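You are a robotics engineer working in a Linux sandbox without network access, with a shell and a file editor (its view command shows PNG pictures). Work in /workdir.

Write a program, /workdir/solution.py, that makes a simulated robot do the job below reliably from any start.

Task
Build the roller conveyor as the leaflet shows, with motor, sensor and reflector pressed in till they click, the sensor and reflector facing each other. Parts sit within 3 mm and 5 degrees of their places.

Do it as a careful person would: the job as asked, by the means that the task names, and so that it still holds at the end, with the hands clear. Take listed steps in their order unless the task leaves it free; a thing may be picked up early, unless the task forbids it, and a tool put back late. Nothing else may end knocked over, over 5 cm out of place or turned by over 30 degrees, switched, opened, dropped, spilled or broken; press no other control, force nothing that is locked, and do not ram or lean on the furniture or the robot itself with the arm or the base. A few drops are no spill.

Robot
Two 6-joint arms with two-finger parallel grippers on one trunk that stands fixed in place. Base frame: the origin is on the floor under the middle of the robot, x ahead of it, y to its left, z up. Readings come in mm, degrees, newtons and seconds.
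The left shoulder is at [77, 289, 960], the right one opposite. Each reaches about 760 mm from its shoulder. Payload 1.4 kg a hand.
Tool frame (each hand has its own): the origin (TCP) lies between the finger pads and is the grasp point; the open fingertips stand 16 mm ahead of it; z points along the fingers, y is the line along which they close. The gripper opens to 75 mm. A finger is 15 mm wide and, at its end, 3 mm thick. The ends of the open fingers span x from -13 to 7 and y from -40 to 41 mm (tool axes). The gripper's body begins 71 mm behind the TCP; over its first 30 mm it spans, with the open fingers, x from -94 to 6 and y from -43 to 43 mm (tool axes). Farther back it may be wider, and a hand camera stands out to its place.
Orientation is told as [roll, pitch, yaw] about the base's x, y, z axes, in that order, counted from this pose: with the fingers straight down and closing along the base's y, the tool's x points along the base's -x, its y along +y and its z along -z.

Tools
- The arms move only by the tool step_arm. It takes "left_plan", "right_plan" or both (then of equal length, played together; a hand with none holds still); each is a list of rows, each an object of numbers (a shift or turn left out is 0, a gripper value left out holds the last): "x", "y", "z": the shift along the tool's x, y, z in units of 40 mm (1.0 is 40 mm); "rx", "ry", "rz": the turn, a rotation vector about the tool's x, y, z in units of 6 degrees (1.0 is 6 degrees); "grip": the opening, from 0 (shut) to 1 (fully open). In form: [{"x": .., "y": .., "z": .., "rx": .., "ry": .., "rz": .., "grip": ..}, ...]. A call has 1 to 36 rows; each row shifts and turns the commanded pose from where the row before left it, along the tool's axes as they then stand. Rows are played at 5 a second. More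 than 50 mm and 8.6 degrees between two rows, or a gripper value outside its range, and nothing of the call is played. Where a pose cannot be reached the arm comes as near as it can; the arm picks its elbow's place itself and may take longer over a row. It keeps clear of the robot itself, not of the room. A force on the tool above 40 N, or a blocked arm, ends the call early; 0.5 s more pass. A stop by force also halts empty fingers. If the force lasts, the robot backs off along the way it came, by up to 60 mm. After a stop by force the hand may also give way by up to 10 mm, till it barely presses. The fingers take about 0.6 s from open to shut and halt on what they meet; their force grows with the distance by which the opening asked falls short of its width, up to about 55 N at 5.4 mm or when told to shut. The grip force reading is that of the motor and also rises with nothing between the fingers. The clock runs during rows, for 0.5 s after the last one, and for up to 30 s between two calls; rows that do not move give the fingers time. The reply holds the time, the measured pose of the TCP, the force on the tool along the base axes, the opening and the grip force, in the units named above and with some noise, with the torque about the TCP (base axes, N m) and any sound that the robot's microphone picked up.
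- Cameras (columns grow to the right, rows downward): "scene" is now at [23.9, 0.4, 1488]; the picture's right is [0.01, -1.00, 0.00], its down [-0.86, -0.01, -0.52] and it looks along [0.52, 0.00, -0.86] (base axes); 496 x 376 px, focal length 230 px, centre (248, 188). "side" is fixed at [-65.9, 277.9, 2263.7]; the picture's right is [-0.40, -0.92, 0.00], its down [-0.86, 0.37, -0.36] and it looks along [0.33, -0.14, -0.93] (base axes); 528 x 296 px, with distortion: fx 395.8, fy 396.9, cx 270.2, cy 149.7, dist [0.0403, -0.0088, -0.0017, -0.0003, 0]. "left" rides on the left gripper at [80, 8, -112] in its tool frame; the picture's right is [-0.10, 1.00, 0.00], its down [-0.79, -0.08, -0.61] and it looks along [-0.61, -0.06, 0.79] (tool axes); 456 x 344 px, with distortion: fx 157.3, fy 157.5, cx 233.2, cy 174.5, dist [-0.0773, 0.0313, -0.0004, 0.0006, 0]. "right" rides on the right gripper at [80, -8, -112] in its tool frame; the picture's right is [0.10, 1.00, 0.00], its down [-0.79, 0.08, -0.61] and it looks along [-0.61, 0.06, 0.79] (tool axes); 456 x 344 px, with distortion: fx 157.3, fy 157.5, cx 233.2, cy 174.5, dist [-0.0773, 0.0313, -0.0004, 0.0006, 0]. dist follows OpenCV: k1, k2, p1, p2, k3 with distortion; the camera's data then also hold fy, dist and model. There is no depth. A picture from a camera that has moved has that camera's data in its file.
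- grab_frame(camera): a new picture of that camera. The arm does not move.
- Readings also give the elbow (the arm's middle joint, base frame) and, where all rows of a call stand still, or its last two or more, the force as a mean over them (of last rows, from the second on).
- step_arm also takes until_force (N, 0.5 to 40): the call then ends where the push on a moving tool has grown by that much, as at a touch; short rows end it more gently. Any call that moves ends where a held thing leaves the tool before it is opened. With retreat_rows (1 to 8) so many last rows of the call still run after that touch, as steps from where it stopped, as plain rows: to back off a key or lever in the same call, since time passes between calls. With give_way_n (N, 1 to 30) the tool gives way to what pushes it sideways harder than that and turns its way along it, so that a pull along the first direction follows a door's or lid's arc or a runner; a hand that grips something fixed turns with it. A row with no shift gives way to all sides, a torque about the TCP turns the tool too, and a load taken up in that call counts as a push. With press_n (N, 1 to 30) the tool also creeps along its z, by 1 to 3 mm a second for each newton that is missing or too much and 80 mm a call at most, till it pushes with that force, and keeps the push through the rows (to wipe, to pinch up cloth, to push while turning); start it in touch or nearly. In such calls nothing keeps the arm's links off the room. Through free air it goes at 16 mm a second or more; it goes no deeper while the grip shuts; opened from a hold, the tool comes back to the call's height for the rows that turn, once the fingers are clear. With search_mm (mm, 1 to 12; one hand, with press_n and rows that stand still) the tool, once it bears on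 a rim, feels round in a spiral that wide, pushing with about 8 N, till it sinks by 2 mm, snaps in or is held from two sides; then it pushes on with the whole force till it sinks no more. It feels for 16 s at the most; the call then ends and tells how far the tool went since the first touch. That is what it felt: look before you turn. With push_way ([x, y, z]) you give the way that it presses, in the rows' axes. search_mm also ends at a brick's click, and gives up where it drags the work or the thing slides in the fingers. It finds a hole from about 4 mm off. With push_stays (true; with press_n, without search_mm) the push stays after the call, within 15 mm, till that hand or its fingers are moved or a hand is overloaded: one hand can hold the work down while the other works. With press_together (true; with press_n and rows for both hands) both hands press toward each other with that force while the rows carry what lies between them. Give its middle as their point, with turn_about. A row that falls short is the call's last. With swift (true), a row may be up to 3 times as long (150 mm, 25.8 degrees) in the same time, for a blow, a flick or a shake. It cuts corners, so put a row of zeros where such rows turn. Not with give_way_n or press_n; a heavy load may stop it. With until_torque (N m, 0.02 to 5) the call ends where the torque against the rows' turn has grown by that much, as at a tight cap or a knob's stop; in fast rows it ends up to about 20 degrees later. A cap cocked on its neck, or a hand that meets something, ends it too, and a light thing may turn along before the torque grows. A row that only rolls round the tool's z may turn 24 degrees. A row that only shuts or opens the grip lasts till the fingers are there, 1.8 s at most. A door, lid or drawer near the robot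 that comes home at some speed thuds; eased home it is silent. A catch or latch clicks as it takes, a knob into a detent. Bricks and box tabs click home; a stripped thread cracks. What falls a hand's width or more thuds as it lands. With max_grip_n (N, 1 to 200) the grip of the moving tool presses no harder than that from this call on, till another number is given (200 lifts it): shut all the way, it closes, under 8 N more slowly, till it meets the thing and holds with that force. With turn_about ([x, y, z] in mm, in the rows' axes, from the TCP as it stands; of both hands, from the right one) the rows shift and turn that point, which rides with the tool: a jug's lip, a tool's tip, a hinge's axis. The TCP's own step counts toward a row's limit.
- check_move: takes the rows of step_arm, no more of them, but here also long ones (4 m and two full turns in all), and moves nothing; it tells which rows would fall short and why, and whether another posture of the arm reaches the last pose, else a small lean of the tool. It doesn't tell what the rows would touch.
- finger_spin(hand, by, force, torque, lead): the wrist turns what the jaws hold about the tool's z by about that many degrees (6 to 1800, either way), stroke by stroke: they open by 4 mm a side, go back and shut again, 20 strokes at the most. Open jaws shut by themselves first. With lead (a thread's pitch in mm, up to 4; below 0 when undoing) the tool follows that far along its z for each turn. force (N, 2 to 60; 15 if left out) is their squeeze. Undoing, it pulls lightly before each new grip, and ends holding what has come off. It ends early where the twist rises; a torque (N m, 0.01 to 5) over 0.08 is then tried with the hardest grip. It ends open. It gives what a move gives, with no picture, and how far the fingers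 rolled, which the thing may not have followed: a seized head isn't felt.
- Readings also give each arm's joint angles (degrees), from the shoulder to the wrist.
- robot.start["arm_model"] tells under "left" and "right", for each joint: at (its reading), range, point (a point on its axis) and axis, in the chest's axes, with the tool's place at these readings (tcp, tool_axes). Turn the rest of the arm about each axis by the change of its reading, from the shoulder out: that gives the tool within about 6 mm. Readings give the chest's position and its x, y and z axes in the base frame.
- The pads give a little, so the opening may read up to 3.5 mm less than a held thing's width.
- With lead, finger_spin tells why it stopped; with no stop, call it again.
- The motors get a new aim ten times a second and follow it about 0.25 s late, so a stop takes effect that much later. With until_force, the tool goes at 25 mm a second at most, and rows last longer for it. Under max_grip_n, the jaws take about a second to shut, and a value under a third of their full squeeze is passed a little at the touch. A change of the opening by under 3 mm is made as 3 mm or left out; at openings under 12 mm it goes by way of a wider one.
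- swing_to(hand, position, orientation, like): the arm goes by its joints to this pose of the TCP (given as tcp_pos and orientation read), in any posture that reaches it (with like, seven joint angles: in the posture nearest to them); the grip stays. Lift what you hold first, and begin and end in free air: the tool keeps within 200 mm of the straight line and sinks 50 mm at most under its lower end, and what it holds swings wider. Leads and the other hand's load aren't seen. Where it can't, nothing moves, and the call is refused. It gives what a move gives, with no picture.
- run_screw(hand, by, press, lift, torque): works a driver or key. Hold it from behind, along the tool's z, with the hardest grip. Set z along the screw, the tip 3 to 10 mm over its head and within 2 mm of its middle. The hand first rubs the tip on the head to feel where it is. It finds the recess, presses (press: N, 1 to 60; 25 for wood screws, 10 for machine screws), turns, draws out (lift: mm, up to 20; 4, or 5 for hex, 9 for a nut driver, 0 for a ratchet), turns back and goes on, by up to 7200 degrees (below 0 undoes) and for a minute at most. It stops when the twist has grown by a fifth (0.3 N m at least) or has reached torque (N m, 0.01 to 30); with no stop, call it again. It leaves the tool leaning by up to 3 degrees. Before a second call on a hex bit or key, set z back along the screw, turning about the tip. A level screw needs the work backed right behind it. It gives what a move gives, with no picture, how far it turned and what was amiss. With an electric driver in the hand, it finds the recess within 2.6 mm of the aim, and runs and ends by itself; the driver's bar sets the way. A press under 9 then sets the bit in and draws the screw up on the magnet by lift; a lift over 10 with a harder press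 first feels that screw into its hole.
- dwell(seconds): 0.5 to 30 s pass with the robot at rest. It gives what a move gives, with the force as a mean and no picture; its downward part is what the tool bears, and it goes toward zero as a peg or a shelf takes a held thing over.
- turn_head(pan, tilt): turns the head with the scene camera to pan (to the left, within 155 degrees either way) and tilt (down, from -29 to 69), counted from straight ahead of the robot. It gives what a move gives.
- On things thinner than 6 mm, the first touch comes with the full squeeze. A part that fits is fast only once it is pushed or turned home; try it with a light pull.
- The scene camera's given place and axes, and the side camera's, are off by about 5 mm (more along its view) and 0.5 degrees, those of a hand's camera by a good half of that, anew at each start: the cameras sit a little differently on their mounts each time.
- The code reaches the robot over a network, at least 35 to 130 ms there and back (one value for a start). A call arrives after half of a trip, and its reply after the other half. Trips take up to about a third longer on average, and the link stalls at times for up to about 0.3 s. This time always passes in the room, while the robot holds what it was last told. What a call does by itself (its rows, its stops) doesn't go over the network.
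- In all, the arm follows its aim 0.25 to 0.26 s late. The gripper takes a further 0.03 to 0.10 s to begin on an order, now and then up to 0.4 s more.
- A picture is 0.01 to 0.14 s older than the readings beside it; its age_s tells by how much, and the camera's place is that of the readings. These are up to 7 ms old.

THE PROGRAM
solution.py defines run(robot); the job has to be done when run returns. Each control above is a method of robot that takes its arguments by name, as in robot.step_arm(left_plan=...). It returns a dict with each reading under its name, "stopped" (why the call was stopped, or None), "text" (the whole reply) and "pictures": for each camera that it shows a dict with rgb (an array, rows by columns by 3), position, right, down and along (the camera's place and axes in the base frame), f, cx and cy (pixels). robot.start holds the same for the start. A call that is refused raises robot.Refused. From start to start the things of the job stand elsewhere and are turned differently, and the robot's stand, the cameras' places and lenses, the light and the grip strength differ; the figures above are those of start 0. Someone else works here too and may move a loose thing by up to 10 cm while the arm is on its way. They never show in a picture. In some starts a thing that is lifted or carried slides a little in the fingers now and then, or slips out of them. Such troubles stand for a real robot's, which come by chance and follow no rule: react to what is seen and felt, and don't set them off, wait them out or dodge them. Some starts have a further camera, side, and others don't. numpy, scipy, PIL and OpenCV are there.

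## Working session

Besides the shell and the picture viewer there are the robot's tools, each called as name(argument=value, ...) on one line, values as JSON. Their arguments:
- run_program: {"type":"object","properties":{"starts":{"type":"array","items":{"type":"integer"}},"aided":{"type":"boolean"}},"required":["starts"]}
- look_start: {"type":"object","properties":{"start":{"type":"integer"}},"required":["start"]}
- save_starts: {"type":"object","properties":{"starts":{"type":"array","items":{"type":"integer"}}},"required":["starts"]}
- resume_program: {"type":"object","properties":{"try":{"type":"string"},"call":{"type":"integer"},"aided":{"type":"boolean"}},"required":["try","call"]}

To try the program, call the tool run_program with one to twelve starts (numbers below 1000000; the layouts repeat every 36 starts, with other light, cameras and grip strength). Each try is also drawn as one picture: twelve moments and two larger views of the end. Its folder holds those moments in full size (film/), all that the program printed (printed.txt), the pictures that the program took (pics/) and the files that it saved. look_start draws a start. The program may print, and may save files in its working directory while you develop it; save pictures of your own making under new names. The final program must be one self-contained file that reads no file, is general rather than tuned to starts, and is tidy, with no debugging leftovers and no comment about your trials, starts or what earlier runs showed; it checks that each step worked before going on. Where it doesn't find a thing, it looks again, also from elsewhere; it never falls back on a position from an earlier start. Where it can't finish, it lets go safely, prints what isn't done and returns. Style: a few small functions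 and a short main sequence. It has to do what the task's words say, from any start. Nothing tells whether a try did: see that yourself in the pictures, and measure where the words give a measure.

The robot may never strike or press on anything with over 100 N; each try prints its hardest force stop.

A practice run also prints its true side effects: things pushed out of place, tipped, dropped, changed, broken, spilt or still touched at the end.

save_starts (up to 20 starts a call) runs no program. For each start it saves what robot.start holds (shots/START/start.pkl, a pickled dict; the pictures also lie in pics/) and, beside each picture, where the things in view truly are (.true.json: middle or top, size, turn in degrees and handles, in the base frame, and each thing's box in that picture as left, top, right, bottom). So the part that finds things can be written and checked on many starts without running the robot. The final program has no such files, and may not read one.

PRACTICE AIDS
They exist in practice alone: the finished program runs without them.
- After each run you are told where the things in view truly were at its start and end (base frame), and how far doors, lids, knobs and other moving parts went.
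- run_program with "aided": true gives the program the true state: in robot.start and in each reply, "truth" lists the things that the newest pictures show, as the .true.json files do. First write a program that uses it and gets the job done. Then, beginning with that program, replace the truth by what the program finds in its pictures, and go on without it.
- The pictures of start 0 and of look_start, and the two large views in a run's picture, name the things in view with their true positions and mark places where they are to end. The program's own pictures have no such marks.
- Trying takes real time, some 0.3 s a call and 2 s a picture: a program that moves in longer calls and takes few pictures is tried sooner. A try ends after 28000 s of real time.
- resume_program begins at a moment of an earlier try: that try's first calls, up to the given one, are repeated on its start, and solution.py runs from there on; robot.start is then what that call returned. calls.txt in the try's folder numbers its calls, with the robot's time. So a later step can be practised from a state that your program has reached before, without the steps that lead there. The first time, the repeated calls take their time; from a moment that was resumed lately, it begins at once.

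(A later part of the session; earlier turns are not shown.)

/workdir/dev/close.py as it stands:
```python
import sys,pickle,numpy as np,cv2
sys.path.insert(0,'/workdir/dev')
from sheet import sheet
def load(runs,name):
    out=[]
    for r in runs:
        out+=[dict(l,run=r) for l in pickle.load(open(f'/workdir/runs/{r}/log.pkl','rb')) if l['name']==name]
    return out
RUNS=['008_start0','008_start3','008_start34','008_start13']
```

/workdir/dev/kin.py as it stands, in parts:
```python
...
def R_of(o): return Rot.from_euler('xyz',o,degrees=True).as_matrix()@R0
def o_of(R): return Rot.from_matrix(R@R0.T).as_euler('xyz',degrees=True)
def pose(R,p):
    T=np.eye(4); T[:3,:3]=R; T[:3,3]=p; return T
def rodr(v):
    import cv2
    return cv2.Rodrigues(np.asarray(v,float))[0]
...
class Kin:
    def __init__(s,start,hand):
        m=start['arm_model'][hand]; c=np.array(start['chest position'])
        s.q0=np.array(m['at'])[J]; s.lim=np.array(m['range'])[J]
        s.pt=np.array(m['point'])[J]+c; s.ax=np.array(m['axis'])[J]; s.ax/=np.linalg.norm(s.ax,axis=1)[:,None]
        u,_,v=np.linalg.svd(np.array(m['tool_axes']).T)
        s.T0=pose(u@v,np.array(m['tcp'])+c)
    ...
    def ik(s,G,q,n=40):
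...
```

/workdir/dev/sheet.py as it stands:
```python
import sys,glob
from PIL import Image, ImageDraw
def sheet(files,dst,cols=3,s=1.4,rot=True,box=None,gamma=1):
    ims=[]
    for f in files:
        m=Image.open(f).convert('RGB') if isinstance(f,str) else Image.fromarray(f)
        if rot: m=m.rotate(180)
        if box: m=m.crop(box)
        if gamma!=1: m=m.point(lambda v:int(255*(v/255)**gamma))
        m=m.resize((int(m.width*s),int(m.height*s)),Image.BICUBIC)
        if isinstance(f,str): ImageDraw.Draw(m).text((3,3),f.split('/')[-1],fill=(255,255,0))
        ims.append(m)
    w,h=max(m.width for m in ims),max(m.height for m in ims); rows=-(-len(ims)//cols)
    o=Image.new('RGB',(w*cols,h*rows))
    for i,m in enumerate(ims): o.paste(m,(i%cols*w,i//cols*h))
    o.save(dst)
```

View /workdir/view/a.png

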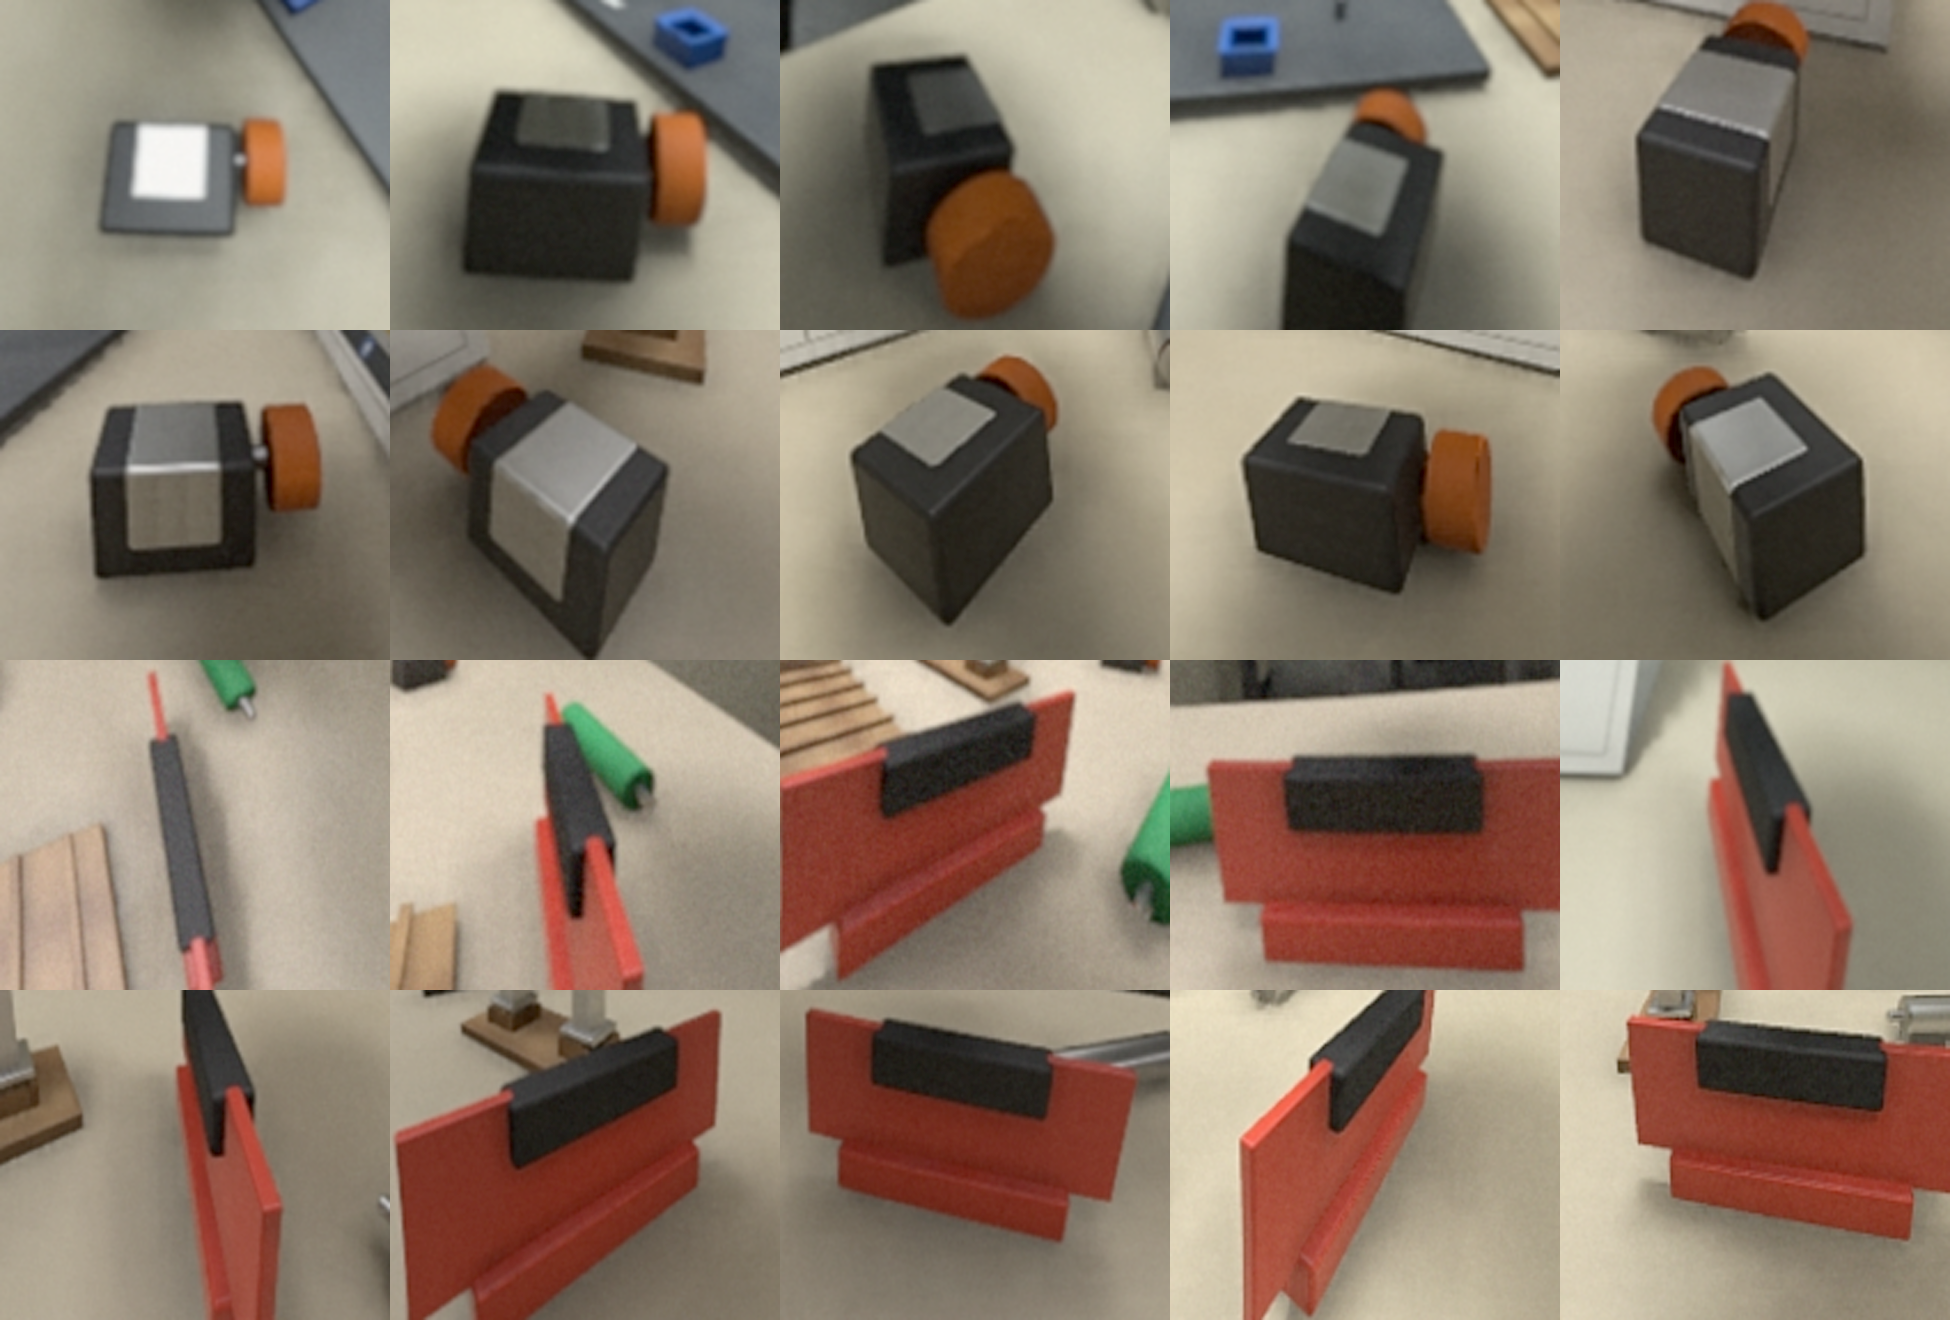

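View /workdir/view/b.png

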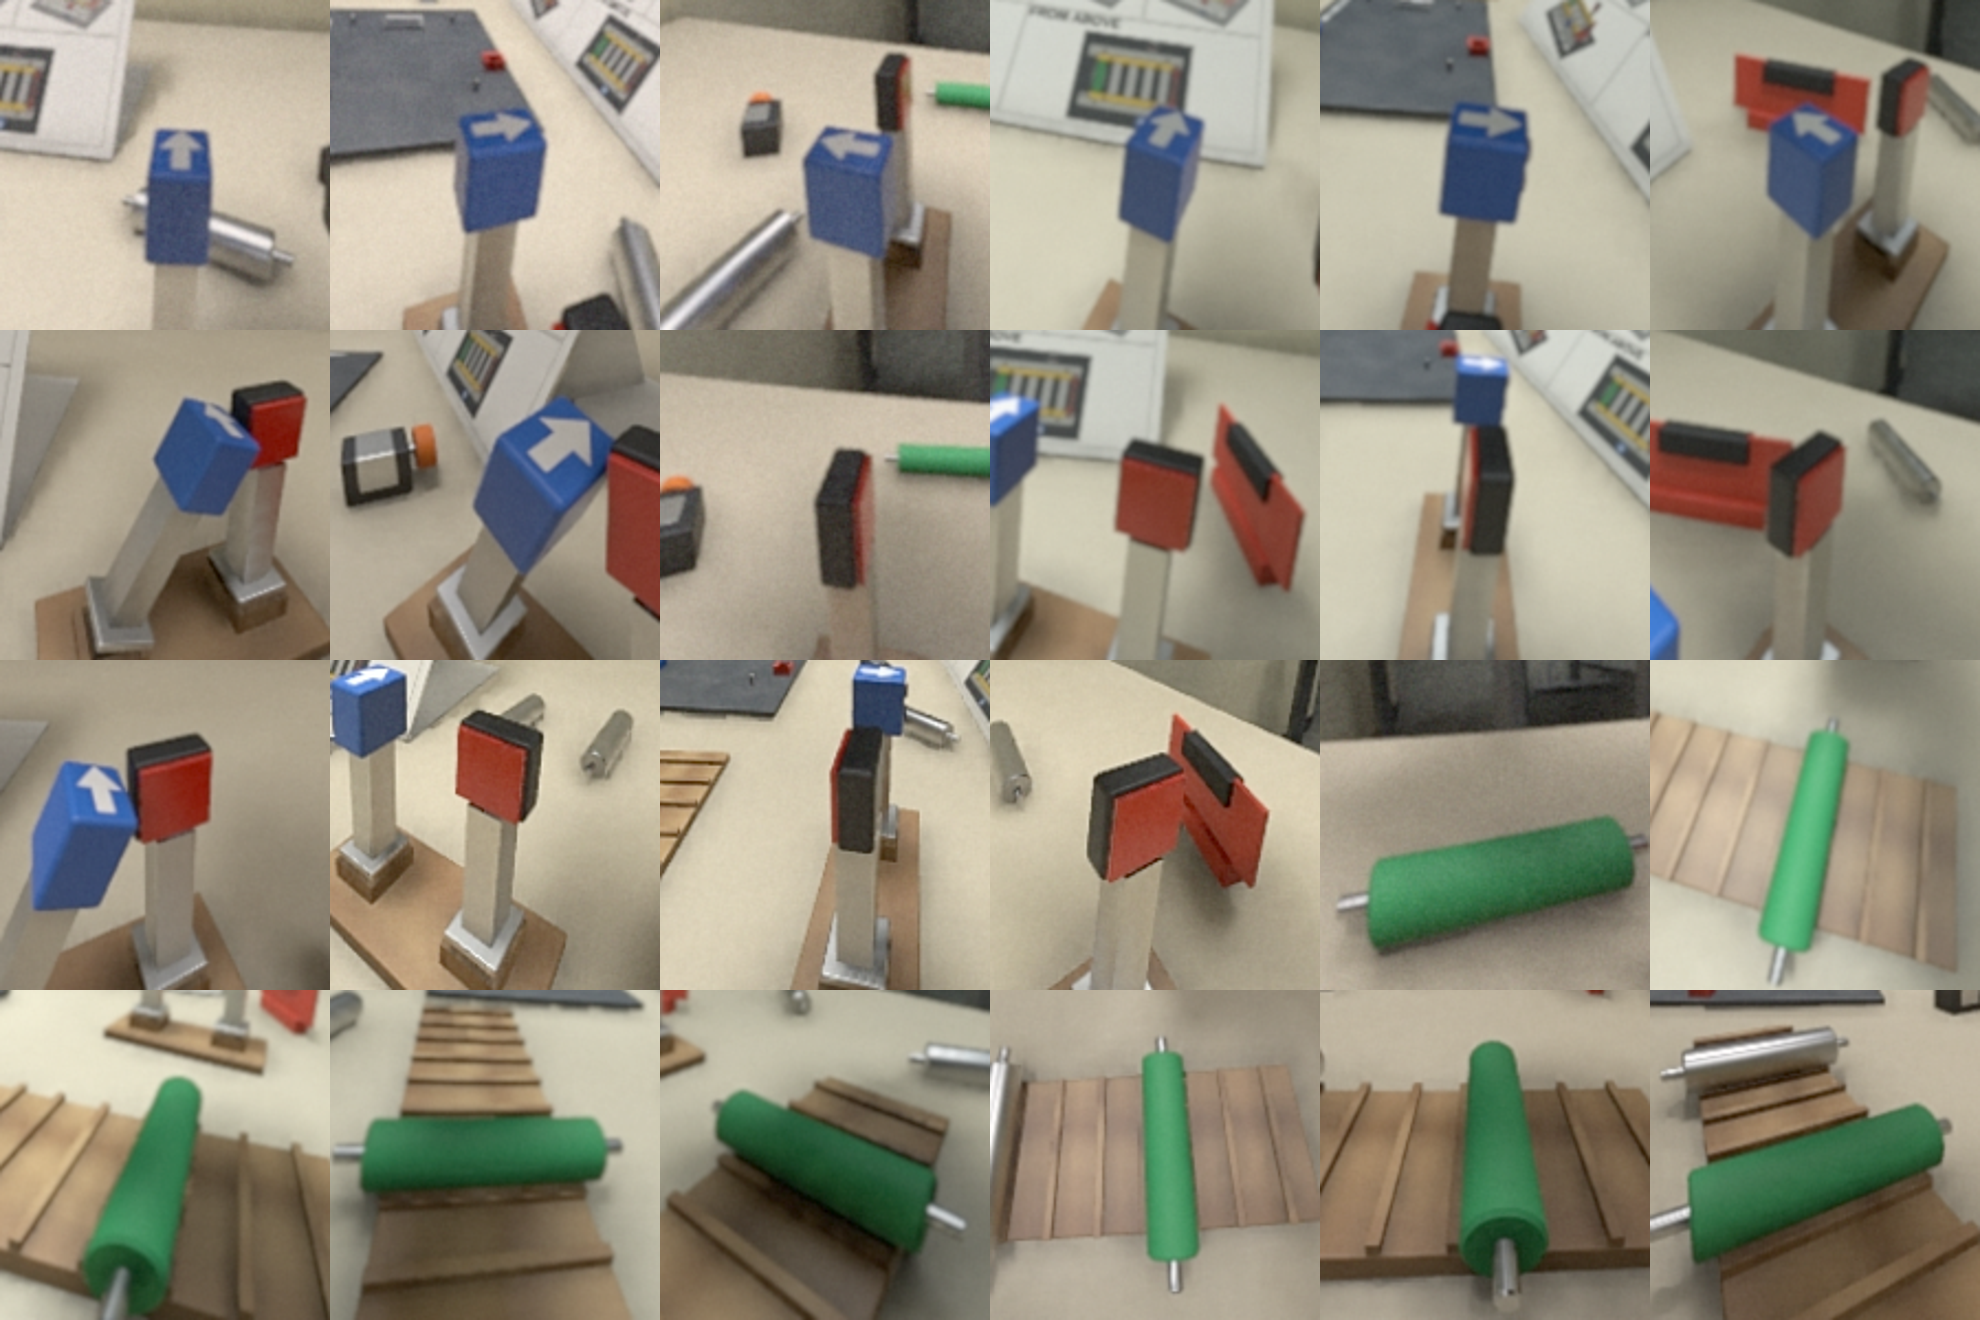

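```bash
cd /workdir
cat > dev/vis.py <<'E'
import numpy as np, cv2
from scipy.spatial.transform import Rotation as Rot
from kin import pose,rodr
inv=np.linalg.inv
def xf(T,P): return P@T[:3,:3].T+T[:3,3]
def twist(v): return pose(rodr(v[3:]),v[:3])
def untwist(T): return np.r_[T[:3,3],cv2.Rodrigues(T[:3,:3])[0].ravel()]
def flat(x,y,z,yaw): return pose(rodr([0,0,np.radians(yaw)]),[x,y,z])
class Solid:
    """convex polygon (counter-clockwise) drawn out along an axis"""
    def __init__(s,poly,lo,hi,axis=2,smooth=False,tag=0):
        poly=np.array(poly,float); n=len(poly); s.tag=tag
        o=[(axis+1)%3,(axis+2)%3,axis]
        def up(p2,h):
            P=np.zeros((len(p2),3)); P[:,o]=np.c_[p2,np.full(len(p2),h)]; return P
        A,B=up(poly,lo),up(poly,hi); d=np.roll(poly,-1,0)-poly
        N=up(np.c_[d[:,1],-d[:,0]]/np.linalg.norm(d,axis=1)[:,None],0); e=np.eye(3)[axis]
        s.planes=np.r_[np.c_[N,(N*A).sum(1)],[np.r_[e,hi]],[np.r_[-e,-lo]]]
        s.verts=np.r_[A,B]; s.edges=[]
        for i in range(n):
            j=(i+1)%n
            s.edges+=[(A[i],A[j],N[i],-e,0),(B[i],B[j],N[i],e,0),(A[i],B[i],N[i-1],N[i],smooth)]
def box(x0,x1,y0,y1,z0,z1,**k): return Solid([(x0,y0),(x1,y0),(x1,y1),(x0,y1)],z0,z1,**k)
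def ring(a,b,r,n): 
    t=np.arange(n)*2*np.pi/n; return np.c_[a+r*np.cos(t),b+r*np.sin(t)]
def cyl(a,b,r,lo,hi,axis=2,n=12,**k): return Solid(ring(a,b,r*(1+(np.pi/n)**2/6),n),lo,hi,axis,True,**k)
def decal(P,normal):
    P=np.array(P,float); n=np.array(normal,float)
    return [(P[i-1],P[i],n,n,0) for i in range(len(P))]
def disc(x,y,z,r,n=10): return decal(np.c_[ring(x,y,r*(1+(np.pi/n)**2/2),n),np.full(n,z)],[0,0,1])
class Shape:
    def __init__(s,solids,decals=(),step=4,like=None):
        s.solids=solids; m=max(len(a.planes) for a in solids)
        s.planes=np.array([a.planes[np.arange(m)%len(a.planes)] for a in solids])
        s.verts=np.concatenate([a.verts for a in solids])
        E=[e+(a.tag,) for a in solids for e in a.edges]+[e+(-1,) for e in decals]
        s.counts=like.counts if like else [max(1,int(np.linalg.norm(e[1]-e[0])/step+.5)) for e in E]
        rows=[]
        for i,((a,b,n1,n2,sm,tag),c) in enumerate(zip(E,s.counts)):
            L=np.linalg.norm(b-a)
            rows+=[np.r_[a+(b-a)*(k+.5)/c,(b-a)/L,n1,n2,sm,L/c,tag,i] for k in range(c)]
        D=np.array(rows)
        if like: s.keep=like.keep
        else:
            P,n1,n2=D[:,:3],D[:,6:9],D[:,9:12]
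            t1=np.cross(n1,D[:,3:6]); t1*=-np.sign((t1*n2).sum(1)-1e-9)[:,None]
            t2=np.cross(n2,D[:,3:6]); t2*=-np.sign((t2*n1).sum(1)-1e-9)[:,None]
            a,b=s.inside(P+.1*(n1+t1)),s.inside(P+.1*(n2+t2)); c=s.inside(P+.1*(n1+n2))
            s.keep=(D[:,14]<0)|(~a&~b&~c)|((a^b)&c&(D[:,12]==0))
        D=D[s.keep]; s.P,s.t,s.n1,s.n2=D[:,:3],D[:,3:6],D[:,6:9],D[:,9:12]; s.smooth=D[:,12]>0; s.len=D[:,13]; s.tag=D[:,14]; s.edge=D[:,15].astype(int)
    def inside(s,P):
        return ((s.planes[:,:,:3]@P.T-s.planes[:,:,3:]).max(1)<0).any(0)
    def hides(s,eye,P,grow=-.08):
        """which of the points P are hidden from eye (both in the shape's frame)"""
        out=np.zeros(len(P),bool)
        for a in s.solids:
            N,d=a.planes[:,:3],a.planes[:,3:]+grow
            f0=N@P.T-d; f1=(N@eye)[:,None]-d
            t=f0/(f0-f1+1e-12)
            enter=np.where(f0>0,np.where(f1>0,2,t),0).max(0); leave=np.where((f0<=0)&(f1>0),t,1).min(0)
            out|=enter<leave
        return out
    def seen(s,eye):
        v=eye-s.P; a,b=(v*s.n1).sum(1),(v*s.n2).sum(1)
        i=np.flatnonzero(np.where(s.smooth,a*b<0,(a>0)|(b>0)))
        return i[~s.hides(eye,s.P[i])]
class View:
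    def __init__(s,pic):
        s.rgb=pic['rgb']; s.h,s.w=s.rgb.shape[:2]
        u,_,v=np.linalg.svd(np.array([pic['right'],pic['down'],pic['along']]).T)
        s.T=pose(u@v,pic['position'])
        s.f=np.array([pic['f'],pic.get('fy',pic['f'])]); s.c=np.array([pic['cx'],pic['cy']])-.5
        s.dist=np.array(pic.get('dist',np.zeros(5)),float)
        s.img=np.log(cv2.GaussianBlur(s.rgb.astype(np.float32),(0,0),.6)+25)
    def project(s,P):
        z=np.maximum(P[...,2],1.); x,y=P[...,0]/z,P[...,1]/z; r=np.minimum(x*x+y*y,4)
        k1,k2,p1,p2,k3=s.dist; g=1+r*(k1+r*(k2+r*k3))
        return np.stack([x*g+2*p1*x*y+p2*(r+2*x*x),y*g+p1*(r+2*y*y)+2*p2*x*y],-1)*s.f+s.c
    def rays(s,uv):
        K=np.array([[s.f[0],0,s.c[0]],[0,s.f[1],s.c[1]],[0,0,1]])
        p=cv2.undistortPointsIter(np.array(uv,float).reshape(-1,1,2),K,s.dist,None,None,(3,30,1e-4))[:,0]
        return np.c_[p,np.ones(len(p))]
    def sample(s,uv,img=None):
        return cv2.remap(s.img if img is None else img,uv.astype(np.float32),None,cv2.INTER_LINEAR,borderMode=cv2.BORDER_REPLICATE)
    def within(s,uv,m=3): return (uv[...,0]>m)&(uv[...,0]<s.w-1-m)&(uv[...,1]>m)&(uv[...,1]<s.h-1-m)
def edge_offsets(view,uv,n,sigma,reach=None):
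    """shift along n to the likeliest edge near each point, and how far to trust it"""
    reach=int(2.5*sigma+2); o=np.arange(-reach,reach+.1,.5); t=np.c_[-n[:,1],n[:,0]]
    G=uv[:,None]+o[:,None]*n[:,None]
    I=sum(view.sample(G+k*t[:,None]) for k in(-1.2,0,1.2))/3
    g=np.linalg.norm(I[:,2:]-I[:,:-2],axis=2)/1.73; o=o[1:-1]
    a,b,c=g[:,:-2],g[:,1:-1],g[:,2:]
    peak=(b>a)&(b>=c); pos=o[1:-1]+.25*(c-a)/np.maximum(2*b-a-c,1e-6)*peak
    w=peak*b*b/(b*b+.035**2)*np.sqrt(b+1e-6)*np.exp(-.5*(pos/sigma)**2)
    k=w.argmax(1); r=np.arange(len(k)); b=b[r,k]; d=pos[r,k]
    return d,peak[r,k]*b*b/(b*b+.035**2)*np.exp(-.5*(d/sigma)**2)*w[r,k]/(w.sum(1)+1e-9),b
def observe(view,shape,T,sigma,hide=None,idx=None):
    """T: shape in camera frame. returns idx, normals, offsets, weights, jacobian for a twist in the shape's frame"""
    i=shape.seen(inv(T)[:3,3]) if idx is None else idx
    P=xf(T,shape.P[i]); uv=view.project(P)
    ok=view.within(uv)&(P[:,2]>20)
    if hide is not None: ok&=~hide(P,uv)
    i,P,uv=i[ok],P[ok],uv[ok]
    if len(i)==0: return i,uv,uv,np.zeros(0),np.zeros(0),np.zeros((0,6)),np.zeros(0)
    D=np.stack([view.project(P+.1*T[:3,k])-uv for k in range(3)],-1)*10
    t=(D@shape.t[i][:,:,None])[...,0]; L=np.linalg.norm(t,axis=1); n=np.c_[t[:,1],-t[:,0]]/(L[:,None]+1e-9)
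    d,w,b=edge_offsets(view,uv,n,sigma)
    a=(n[:,None]@D)[:,0]; size=np.minimum(L*shape.len[i]/3,1.5)
    return i,uv,n,d,w*size,np.c_[a,np.cross(shape.P[i],a)],size
def fit(view,shape,T,prior=(30,30,30,.1,.1,.1),sigmas=(6,6,4,4,3,2,2,1.4,1,1,1),hide=None):
    T0=T; W=np.diag(1/np.array(prior,float)**2)
    for s in sigmas:
        i,uv,n,d,w,Jm,size=observe(view,shape,T,s,hide)
        H=(Jm.T*w)@Jm/s**2
        T=T@twist(np.linalg.solve(H+W,(Jm.T*w)@d/s**2-W@untwist(inv(T0)@T)))
    return T,w.sum()/(size.sum()+1e-9),H,size.sum()
def draw(view,items,s=3,box=None,gamma=.7,hide=None):
    im=cv2.resize((255*(view.rgb/255)**gamma).astype(np.uint8),None,fx=s,fy=s,interpolation=cv2.INTER_CUBIC)
    for shape,T in items:
        i,uv,n,d,w,_,size=observe(view,shape,T,1,hide)
        for p,k in zip(uv,w/(size+1e-9)):
            c=np.round((p+.5)*s-.5).astype(int)
            cv2.circle(im,tuple(c.tolist()),1 if s>3.5 else 0,(0,255,0) if k>.35 else (255,0,255),-1)
            if s<=3.5: im[c[1]:c[1]+2,c[0]:c[0]+2]=(0,255,0) if k>.35 else (255,0,255)
    if box is not None: im=im[int(box[1]*s):int(box[3]*s),int(box[0]*s):int(box[2]*s)]
    return im
def rectify(view,T,xr,yr,z,s=4,axes=(0,1,2)):
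    X,Y=np.meshgrid(np.arange(xr[0],xr[1],1/s),np.arange(yr[1],yr[0],-1/s))
    P=np.zeros(X.shape+(3,)); P[...,axes[0]]=X; P[...,axes[1]]=Y; P[...,axes[2]]=z
    im=cv2.remap((255*(view.rgb/255)**.6).astype(np.uint8),view.project(xf(T,P)).astype(np.float32),None,cv2.INTER_CUBIC)
    for x in range(int(np.ceil(xr[0]/10))*10,int(xr[1]),10):
        for y in range(int(np.ceil(yr[0]/10))*10,int(yr[1]),10):
            cv2.circle(im,(int((x-xr[0])*s),int((yr[1]-y)*s)),2 if x%50==0 and y%50==0 else 1,(0,255,255) if x and y else (255,0,0),-1)
    return im
E
cat > solution.py <<'E'
import sys; sys.path.insert(0,'/workdir/dev')
from kin import *
import pickle,time
def run(robot):
    log=[]; rng=np.random.default_rng(int(robot.start['left_tcp_pos'][0]*10))
    K={h:Kin(robot.start,h) for h in('left','right')}
    def pic(r,h,tag):
        g=robot.grab_frame(camera=h)
        log.append(dict(h=h,tag=tag,pic=g['pictures'][h],truth=g['truth'],r={a:b for a,b in r.items() if a not in('truth','text')}))
    for h,s in(('left',1),('right',-1)):
        r=robot.swing_to(hand=h,position=[200,560*s,960],orientation=[0,0,60*s])
    r=robot.turn_head(pan=0,tilt=60); pic(r,'scene','scene')
    c=np.array([t for t in log[0]['truth'] if t['name']=='conveyor bed'][0]['centre'])
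    for h,s in(('left',1),('right',-1)):
        k=K[h]; n=0
        while n<24:
            p=c+np.r_[rng.uniform(-120,40),rng.uniform(-90,90)+s*40,rng.uniform(110,200)]
            az=np.degrees(np.arctan2(p[1]-300*s,p[0]-60))
            R=rodr([0,0,np.radians(az)])@rodr(np.radians([rng.uniform(-25,25),rng.uniform(-35,8),0]))@R_of([0,0,rng.uniform(-90,90)])
            d=R.T@(c-p)-[80,0,-112]
            if abs(np.arctan2(-d[0],d[2])-.15)>.35 or abs(d[1]/d[2])>.5: continue
            q,e=k.ik(pose(R,p),[-az*s,30,70,70,90,0])
            if e>1 or q[2]<25 or q[3]>84: continue
            try: robot.swing_to(hand=h,position=p.tolist(),orientation=o_of(R).tolist())
            except robot.Refused: continue
            n+=1
            r=robot.step_arm(**{h+'_plan':[{'grip':[1,0,.3,.15,.6,0][n%6]}]*4}); r=robot.dwell(seconds=.5)
            pic(r,h,'bed')
        robot.swing_to(hand=h,position=[200,560*s,960],orientation=[0,0,60*s])
    pickle.dump(log,open('log.pkl','wb'))
E
```

```text
(no output)
```

run_program(starts=[0,2,5,6,20,30], aided=true)

```text
start 0: the program ran to its end; ended at 204 s after 198 calls; force stops 0; side effects: none; picture: runs/009_start0/film.png
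truly, at the start (base frame, mm): conveyor bed middle [445.0, -1.0, 752.0], turned -85.0 degrees; side frame middle [452.0, 310.0, 775.0], turned -82.0 degrees; guide rail middle [287.0, 340.0, 748.0], turned 55.0 degrees; side frame middle [644.0, 374.0, 775.0], turned 116.0 degrees; guide rail middle [385.0, 346.0, 748.0], turned -90.0 degrees; drive roller middle [475.0, -486.0, 751.0], turned 98.0 degrees; steel roller middle [258.0, -290.0, 751.0], turned -180.0 degrees; steel roller middle [286.0, -128.0, 751.0], turned 167.0 degrees; steel roller middle [373.0, -249.0, 759.0], turned -90.0 degrees; steel roller middle [571.0, -265.0, 751.0], turned 166.0 degrees; end stop middle [385.0, -441.0, 770.0], turned -96.0 degrees; gear motor middle [641.0, -377.0, 754.0], turned -37.0 degrees; light sensor middle [493.0, -261.0, 800.0], turned -83.0 degrees; reflector middle [500.0, -325.0, 800.0], turned -83.0 degrees; roller cradle middle [373.0, -292.0, 746.0], turned -90.0 degrees; post stand middle [496.0, -293.0, 749.0], turned -83.0 degrees
truly, at the end (base frame, mm): conveyor bed middle [445.0, -1.0, 752.0], turned -85.0 degrees; side frame middle [452.0, 310.0, 775.0], turned -82.0 degrees; guide rail middle [287.0, 340.0, 748.0], turned 55.0 degrees; side frame middle [644.0, 374.0, 775.0], turned 116.0 degrees; guide rail middle [385.0, 346.0, 748.0], turned -90.0 degrees; drive roller middle [475.0, -486.0, 751.0], turned 98.0 degrees; steel roller middle [258.0, -290.0, 751.0], turned -180.0 degrees; steel roller middle [286.0, -128.0, 751.0], turned 167.0 degrees; steel roller middle [373.0, -249.0, 759.0], turned -90.0 degrees; steel roller middle [571.0, -265.0, 751.0], turned 166.0 degrees; end stop middle [385.0, -441.0, 770.0], turned -96.0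 degrees; gear motor middle [641.0, -377.0, 754.0], turned -37.0 degrees; light sensor middle [493.0, -261.0, 800.0], turned -83.0 degrees; reflector middle [500.0, -325.0, 800.0], turned -83.0 degrees; roller cradle middle [373.0, -292.0, 746.0], turned -90.0 degrees

start 2: the program ran to its end; ended at 206 s after 198 calls; force stops 0; side effects: none; picture: runs/009_start2/film.png
truly, at the start (base frame, mm): conveyor bed middle [425.0, 52.0, 752.0], turned -99.0 degrees; side frame middle [446.0, 394.0, 775.0], turned -93.0 degrees; guide rail middle [257.0, 179.0, 748.0], turned 81.0 degrees; side frame middle [603.0, 424.0, 775.0], turned -131.0 degrees; guide rail middle [366.0, 363.0, 748.0], turned -74.0 degrees; drive roller middle [356.0, -333.0, 759.0], turned -100.0 degrees; steel roller middle [349.0, -377.0, 759.0], turned -100.0 degrees; steel roller middle [464.0, -518.0, 751.0], turned 53.0 degrees; steel roller middle [696.0, -230.0, 751.0], turned 82.0 degrees; steel roller middle [248.0, -112.0, 751.0], turned 176.0 degrees; end stop middle [527.0, -410.0, 770.0], turned -93.0 degrees; gear motor middle [517.0, -178.0, 754.0], turned 115.0 degrees; light sensor middle [507.0, -267.0, 800.0], turned -92.0 degrees; reflector middle [504.0, -332.0, 800.0], turned -92.0 degrees; roller cradle middle [364.0, -289.0, 746.0], turned -100.0 degrees; post stand middle [505.0, -299.0, 749.0], turned -92.0 degrees
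truly, at the end (base frame, mm): conveyor bed middle [425.0, 52.0, 752.0], turned -99.0 degrees; side frame middle [446.0, 394.0, 775.0], turned -93.0 degrees; guide rail middle [257.0, 179.0, 748.0], turned 81.0 degrees; side frame middle [603.0, 424.0, 775.0], turned -131.0 degrees; guide rail middle [366.0, 363.0, 748.0], turned -74.0 degrees; drive roller middle [356.0, -333.0, 759.0], turned -100.0 degrees; steel roller middle [349.0, -377.0, 759.0], turned -100.0 degrees; steel roller middle [464.0, -518.0, 751.0], turned 53.0 degrees; steel roller middle [696.0, -230.0, 751.0], turned 82.0 degrees; steel roller middle [248.0, -112.0, 751.0], turned 176.0 degrees; end stop middle [527.0, -410.0, 770.0], turned -93.0 degrees; gear motor middle [517.0, -178.0, 754.0], turned 115.0 degrees; light sensor middle [507.0, -267.0, 800.0], turned -92.0 degrees; reflector middle [504.0, -332.0, 800.0], turned -92.0 degrees; roller cradle middle [364.0, -289.0, 746.0], turned -100.0 degrees

start 5: the program ran to its end; ended at 201 s after 198 calls; force stops 0; side effects: none; picture: runs/009_start5/film.png
truly, at the start (base frame, mm): conveyor bed middle [372.0, 32.0, 752.0], turned 168.0 degrees; side frame middle [441.0, 319.0, 775.0], turned -88.0 degrees; guide rail middle [355.0, 397.0, 748.0], turned 78.0 degrees; side frame middle [590.0, 417.0, 775.0], turned 67.0 degrees; guide rail middle [275.0, 311.0, 748.0], turned 76.0 degrees; drive roller middle [527.0, -507.0, 751.0], turned -10.0 degrees; steel roller middle [316.0, -452.0, 751.0], turned 119.0 degrees; steel roller middle [497.0, -176.0, 751.0], turned -54.0 degrees; steel roller middle [355.0, -237.0, 759.0], turned -89.0 degrees; steel roller middle [250.0, -277.0, 751.0],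 turned 168.0 degrees; end stop middle [571.0, -407.0, 770.0], turned -81.0 degrees; gear motor middle [648.0, -335.0, 754.0], turned -173.0 degrees; light sensor middle [510.0, -271.0, 800.0], turned -101.0 degrees; reflector middle [496.0, -335.0, 800.0], turned -101.0 degrees; roller cradle middle [355.0, -280.0, 746.0], turned -89.0 degrees; post stand middle [503.0, -303.0, 749.0], turned -101.0 degrees
truly, at the end (base frame, mm): conveyor bed middle [372.0, 32.0, 752.0], turned 168.0 degrees; side frame middle [441.0, 319.0, 775.0], turned -88.0 degrees; guide rail middle [355.0, 397.0, 748.0], turned 78.0 degrees; side frame middle [590.0, 417.0, 775.0], turned 67.0 degrees; guide rail middle [275.0, 311.0, 748.0], turned 76.0 degrees; drive roller middle [527.0, -507.0, 751.0], turned -10.0 degrees; steel roller middle [316.0, -452.0, 751.0], turned 119.0 degrees; steel roller middle [497.0, -176.0, 751.0], turned -54.0 degrees; steel roller middle [355.0, -237.0, 759.0], turned -89.0 degrees; steel roller middle [250.0, -277.0, 751.0], turned 168.0 degrees; end stop middle [571.0, -407.0, 770.0], turned -81.0 degrees; gear motor middle [648.0, -335.0, 754.0], turned -173.0 degrees; light sensor middle [510.0, -271.0, 800.0], turned -101.0 degrees; reflector middle [496.0, -335.0, 800.0], turned -101.0 degrees; roller cradle middle [355.0, -280.0, 746.0], turned -89.0 degrees; post stand middle [503.0, -303.0, 749.0], turned -101.0 degrees

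start 6: the program ran to its end; ended at 211 s after 198 calls; force stops 0; side effects: none; picture: runs/009_start6/film.png
truly, at the start (base frame, mm): conveyor bed middle [377.0, 101.0, 752.0], turned -92.0 degrees; side frame middle [393.0, 442.0, 775.0], turned -96.0 degrees; guide rail middle [259.0, 358.0, 748.0], turned 78.0 degrees; side frame middle [569.0, 455.0, 775.0], turned 27.0 degrees; guide rail middle [192.0, 504.0, 748.0], turned 82.0 degrees; drive roller middle [242.0, -130.0, 751.0], turned -173.0 degrees; steel roller middle [315.0, -284.0, 759.0], turned -90.0 degrees; steel roller middle [202.0, 10.0, 751.0], turned 28.0 degrees; steel roller middle [608.0, -168.0, 751.0], turned -8.0 degrees; steel roller middle [430.0, -406.0, 751.0], turned -93.0 degrees; end stop middle [409.0, -342.0, 770.0], turned -87.0 degrees; gear motor middle [389.0, -116.0, 754.0], turned -56.0 degrees; light sensor middle [465.0, -161.0, 800.0], turned -83.0 degrees; reflector middle [471.0, -225.0, 800.0], turned -83.0 degrees; roller cradle middle [315.0, -195.0, 746.0], turned -90.0 degrees; post stand middle [468.0, -193.0, 749.0], turned -83.0 degrees
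truly, at the end (base frame, mm): conveyor bed middle [377.0, 101.0, 752.0], turned -92.0 degrees; side frame middle [393.0, 442.0, 775.0], turned -96.0 degrees; guide rail middle [259.0, 358.0, 748.0], turned 78.0 degrees; side frame middle [569.0, 455.0, 775.0], turned 27.0 degrees; guide rail middle [192.0, 504.0, 748.0], turned 82.0 degrees; drive roller middle [242.0, -130.0, 751.0], turned -173.0 degrees; steel roller middle [315.0, -284.0, 759.0], turned -90.0 degrees; steel roller middle [202.0, 10.0, 751.0], turned 28.0 degrees; steel roller middle [608.0, -168.0, 751.0], turned -8.0 degrees; steel roller middle [430.0, -406.0, 751.0], turned -93.0 degrees; end stop middle [409.0, -342.0, 770.0], turned -87.0 degrees; gear motor middle [389.0, -116.0, 754.0], turned -56.0 degrees; light sensor middle [465.0, -161.0, 800.0], turned -83.0 degrees; reflector middle [471.0, -225.0, 800.0], turned -83.0 degrees; roller cradle middle [315.0, -195.0, 746.0], turned -90.0 degrees

start 20: the program ran to its end; ended at 206 s after 198 calls; force stops 0; side effects: none; picture: runs/009_start20/film.png
truly, at the start (base frame, mm): conveyor bed middle [394.0, 43.0, 752.0], turned -96.0 degrees; side frame middle [342.0, 381.0, 775.0], turned -94.0 degrees; guide rail middle [246.0, 332.0, 748.0], turned 97.0 degrees; side frame middle [413.0, 362.0, 775.0], turned -97.0 degrees; guide rail middle [568.0, 361.0, 748.0], turned 78.0 degrees; drive roller middle [204.0, -341.0, 751.0], turned 28.0 degrees; steel roller middle [280.0, -505.0, 751.0], turned -162.0 degrees; steel roller middle [363.0, -169.0, 759.0], turned -92.0 degrees; steel roller middle [361.0, -213.0, 759.0], turned -92.0 degrees; steel roller middle [227.0, -129.0, 751.0], turned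 159.0 degrees; end stop middle [527.0, -412.0, 770.0], turned -61.0 degrees; gear motor middle [482.0, -312.0, 754.0], turned 170.0 degrees; light sensor middle [505.0, -166.0, 800.0], turned -101.0 degrees; reflector middle [492.0, -229.0, 800.0], turned -101.0 degrees; roller cradle middle [360.0, -255.0, 746.0], turned -92.0 degrees; post stand middle [498.0, -197.0, 749.0], turned -101.0 degrees
truly, at the end (base frame, mm): conveyor bed middle [394.0, 43.0, 752.0], turned -96.0 degrees; side frame middle [342.0, 381.0, 775.0], turned -94.0 degrees; guide rail middle [246.0, 332.0, 748.0], turned 97.0 degrees; side frame middle [413.0, 362.0, 775.0], turned -97.0 degrees; guide rail middle [568.0, 361.0, 748.0], turned 78.0 degrees; drive roller middle [204.0, -341.0, 751.0], turned 28.0 degrees; steel roller middle [280.0, -505.0, 751.0], turned -162.0 degrees; steel roller middle [363.0, -169.0, 759.0], turned -92.0 degrees; steel roller middle [361.0, -213.0, 759.0], turned -92.0 degrees; steel roller middle [227.0, -129.0, 751.0], turned 159.0 degrees; end stop middle [527.0, -412.0, 770.0], turned -61.0 degrees; gear motor middle [482.0, -312.0, 754.0], turned 170.0 degrees; light sensor middle [505.0, -166.0, 800.0], turned -101.0 degrees; reflector middle [492.0, -229.0, 800.0], turned -101.0 degrees; roller cradle middle [360.0, -255.0, 746.0], turned -92.0 degrees

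start 30: the program ran to its end; ended at 209 s after 198 calls; force stops 0; side effects: none; picture: runs/009_start30/film.png
truly, at the start (base frame, mm): conveyor bed middle [369.0, 29.0, 752.0], turned -92.0 degrees; side frame middle [387.0, 465.0, 775.0], turned 98.0 degrees; guide rail middle [219.0, 295.0, 748.0], turned -96.0 degrees; side frame middle [515.0, 460.0, 775.0], turned 99.0 degrees; guide rail middle [302.0, 421.0, 748.0], turned -85.0 degrees; drive roller middle [610.0, -232.0, 751.0], turned 27.0 degrees; steel roller middle [329.0, -426.0, 751.0], turned -69.0 degrees; steel roller middle [196.0, -218.0, 751.0], turned 165.0 degrees; steel roller middle [203.0, 85.0, 751.0], turned 163.0 degrees; steel roller middle [557.0, -441.0, 751.0], turned -90.0 degrees; end stop middle [594.0, -336.0, 770.0], turned -61.0 degrees; gear motor middle [204.0, -66.0, 754.0], turned -29.0 degrees; light sensor middle [423.0, -218.0, 800.0], turned -102.0 degrees; reflector middle [409.0, -281.0, 800.0], turned -102.0 degrees; roller cradle middle [315.0, -245.0, 746.0], turned -90.0 degrees; post stand middle [416.0, -250.0, 749.0], turned -102.0 degrees
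truly, at the end (base frame, mm): conveyor bed middle [369.0, 29.0, 752.0], turned -92.0 degrees; side frame middle [387.0, 465.0, 775.0], turned 98.0 degrees; guide rail middle [219.0, 295.0, 748.0], turned -96.0 degrees; side frame middle [515.0, 460.0, 775.0], turned 99.0 degrees; guide rail middle [302.0, 421.0, 748.0], turned -85.0 degrees; drive roller middle [610.0, -232.0, 751.0], turned 27.0 degrees; steel roller middle [329.0, -426.0, 751.0], turned -69.0 degrees; steel roller middle [196.0, -218.0, 751.0], turned 165.0 degrees; steel roller middle [203.0, 85.0, 751.0], turned 163.0 degrees; steel roller middle [557.0, -441.0, 751.0], turned -90.0 degrees; end stop middle [594.0, -336.0, 770.0], turned -61.0 degrees; gear motor middle [204.0, -66.0, 754.0], turned -29.0 degrees; light sensor middle [423.0, -218.0, 800.0], turned -102.0 degrees; reflector middle [409.0, -281.0, 800.0], turned -102.0 degrees; roller cradle middle [315.0, -245.0, 746.0], turned -90.0 degrees; post stand middle [416.0, -250.0, 749.0], turned -102.0 degrees
```

```bash
cd /workdir; cat > dev/t1.py <<'E'
import sys,pickle; sys.path.insert(0,'/workdir/dev')
from vis import *
from sheet import sheet
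np.set_printoptions(precision=2,suppress=True,linewidth=200)
bed=Shape([box(-140,140,-105,105,0,8)])
def grip_hide(P,uv): return (uv[:,1]>150+np.maximum(0,np.abs(uv[:,0]-228)-60)*1.0)&(np.abs(uv[:,0]-228)<120)
ims=[];rs=[]
for run in ['009_start2','009_start6']:
  L=pickle.load(open(f'/workdir/runs/{run}/log.pkl','rb'))
  t=[t for t in L[0]['truth'] if t['name']=='conveyor bed'][0]; B=flat(*t['centre'][:2],740,t['yaw'])
  for l in L[1:]:
    v=View(l['pic']); T0=inv(v.T)@B
    T,q,H,n=fit(v,bed,T0,sigmas=(14,14,10,10,6,6,4,4,3,2,2,1.4,1,1,1),hide=grip_hide)
    if q>.6 and n>100:
        rs.append(rectify(v,T,(-150,150),(-115,115),8,3))
        if len(ims)<6: ims.append(draw(v,[(bed,T)],1.5,hide=grip_hide))
print(len(rs))
from PIL import Image
m=np.median(np.array(rs),0).astype(np.uint8)
Image.fromarray(cv2.resize(m,None,fx=1.6,fy=1.6)).save('/workdir/view/b.png')
sheet(ims,'/workdir/view/a.png',3,1)
E
python3 dev/t1.py
```

```text
95
```

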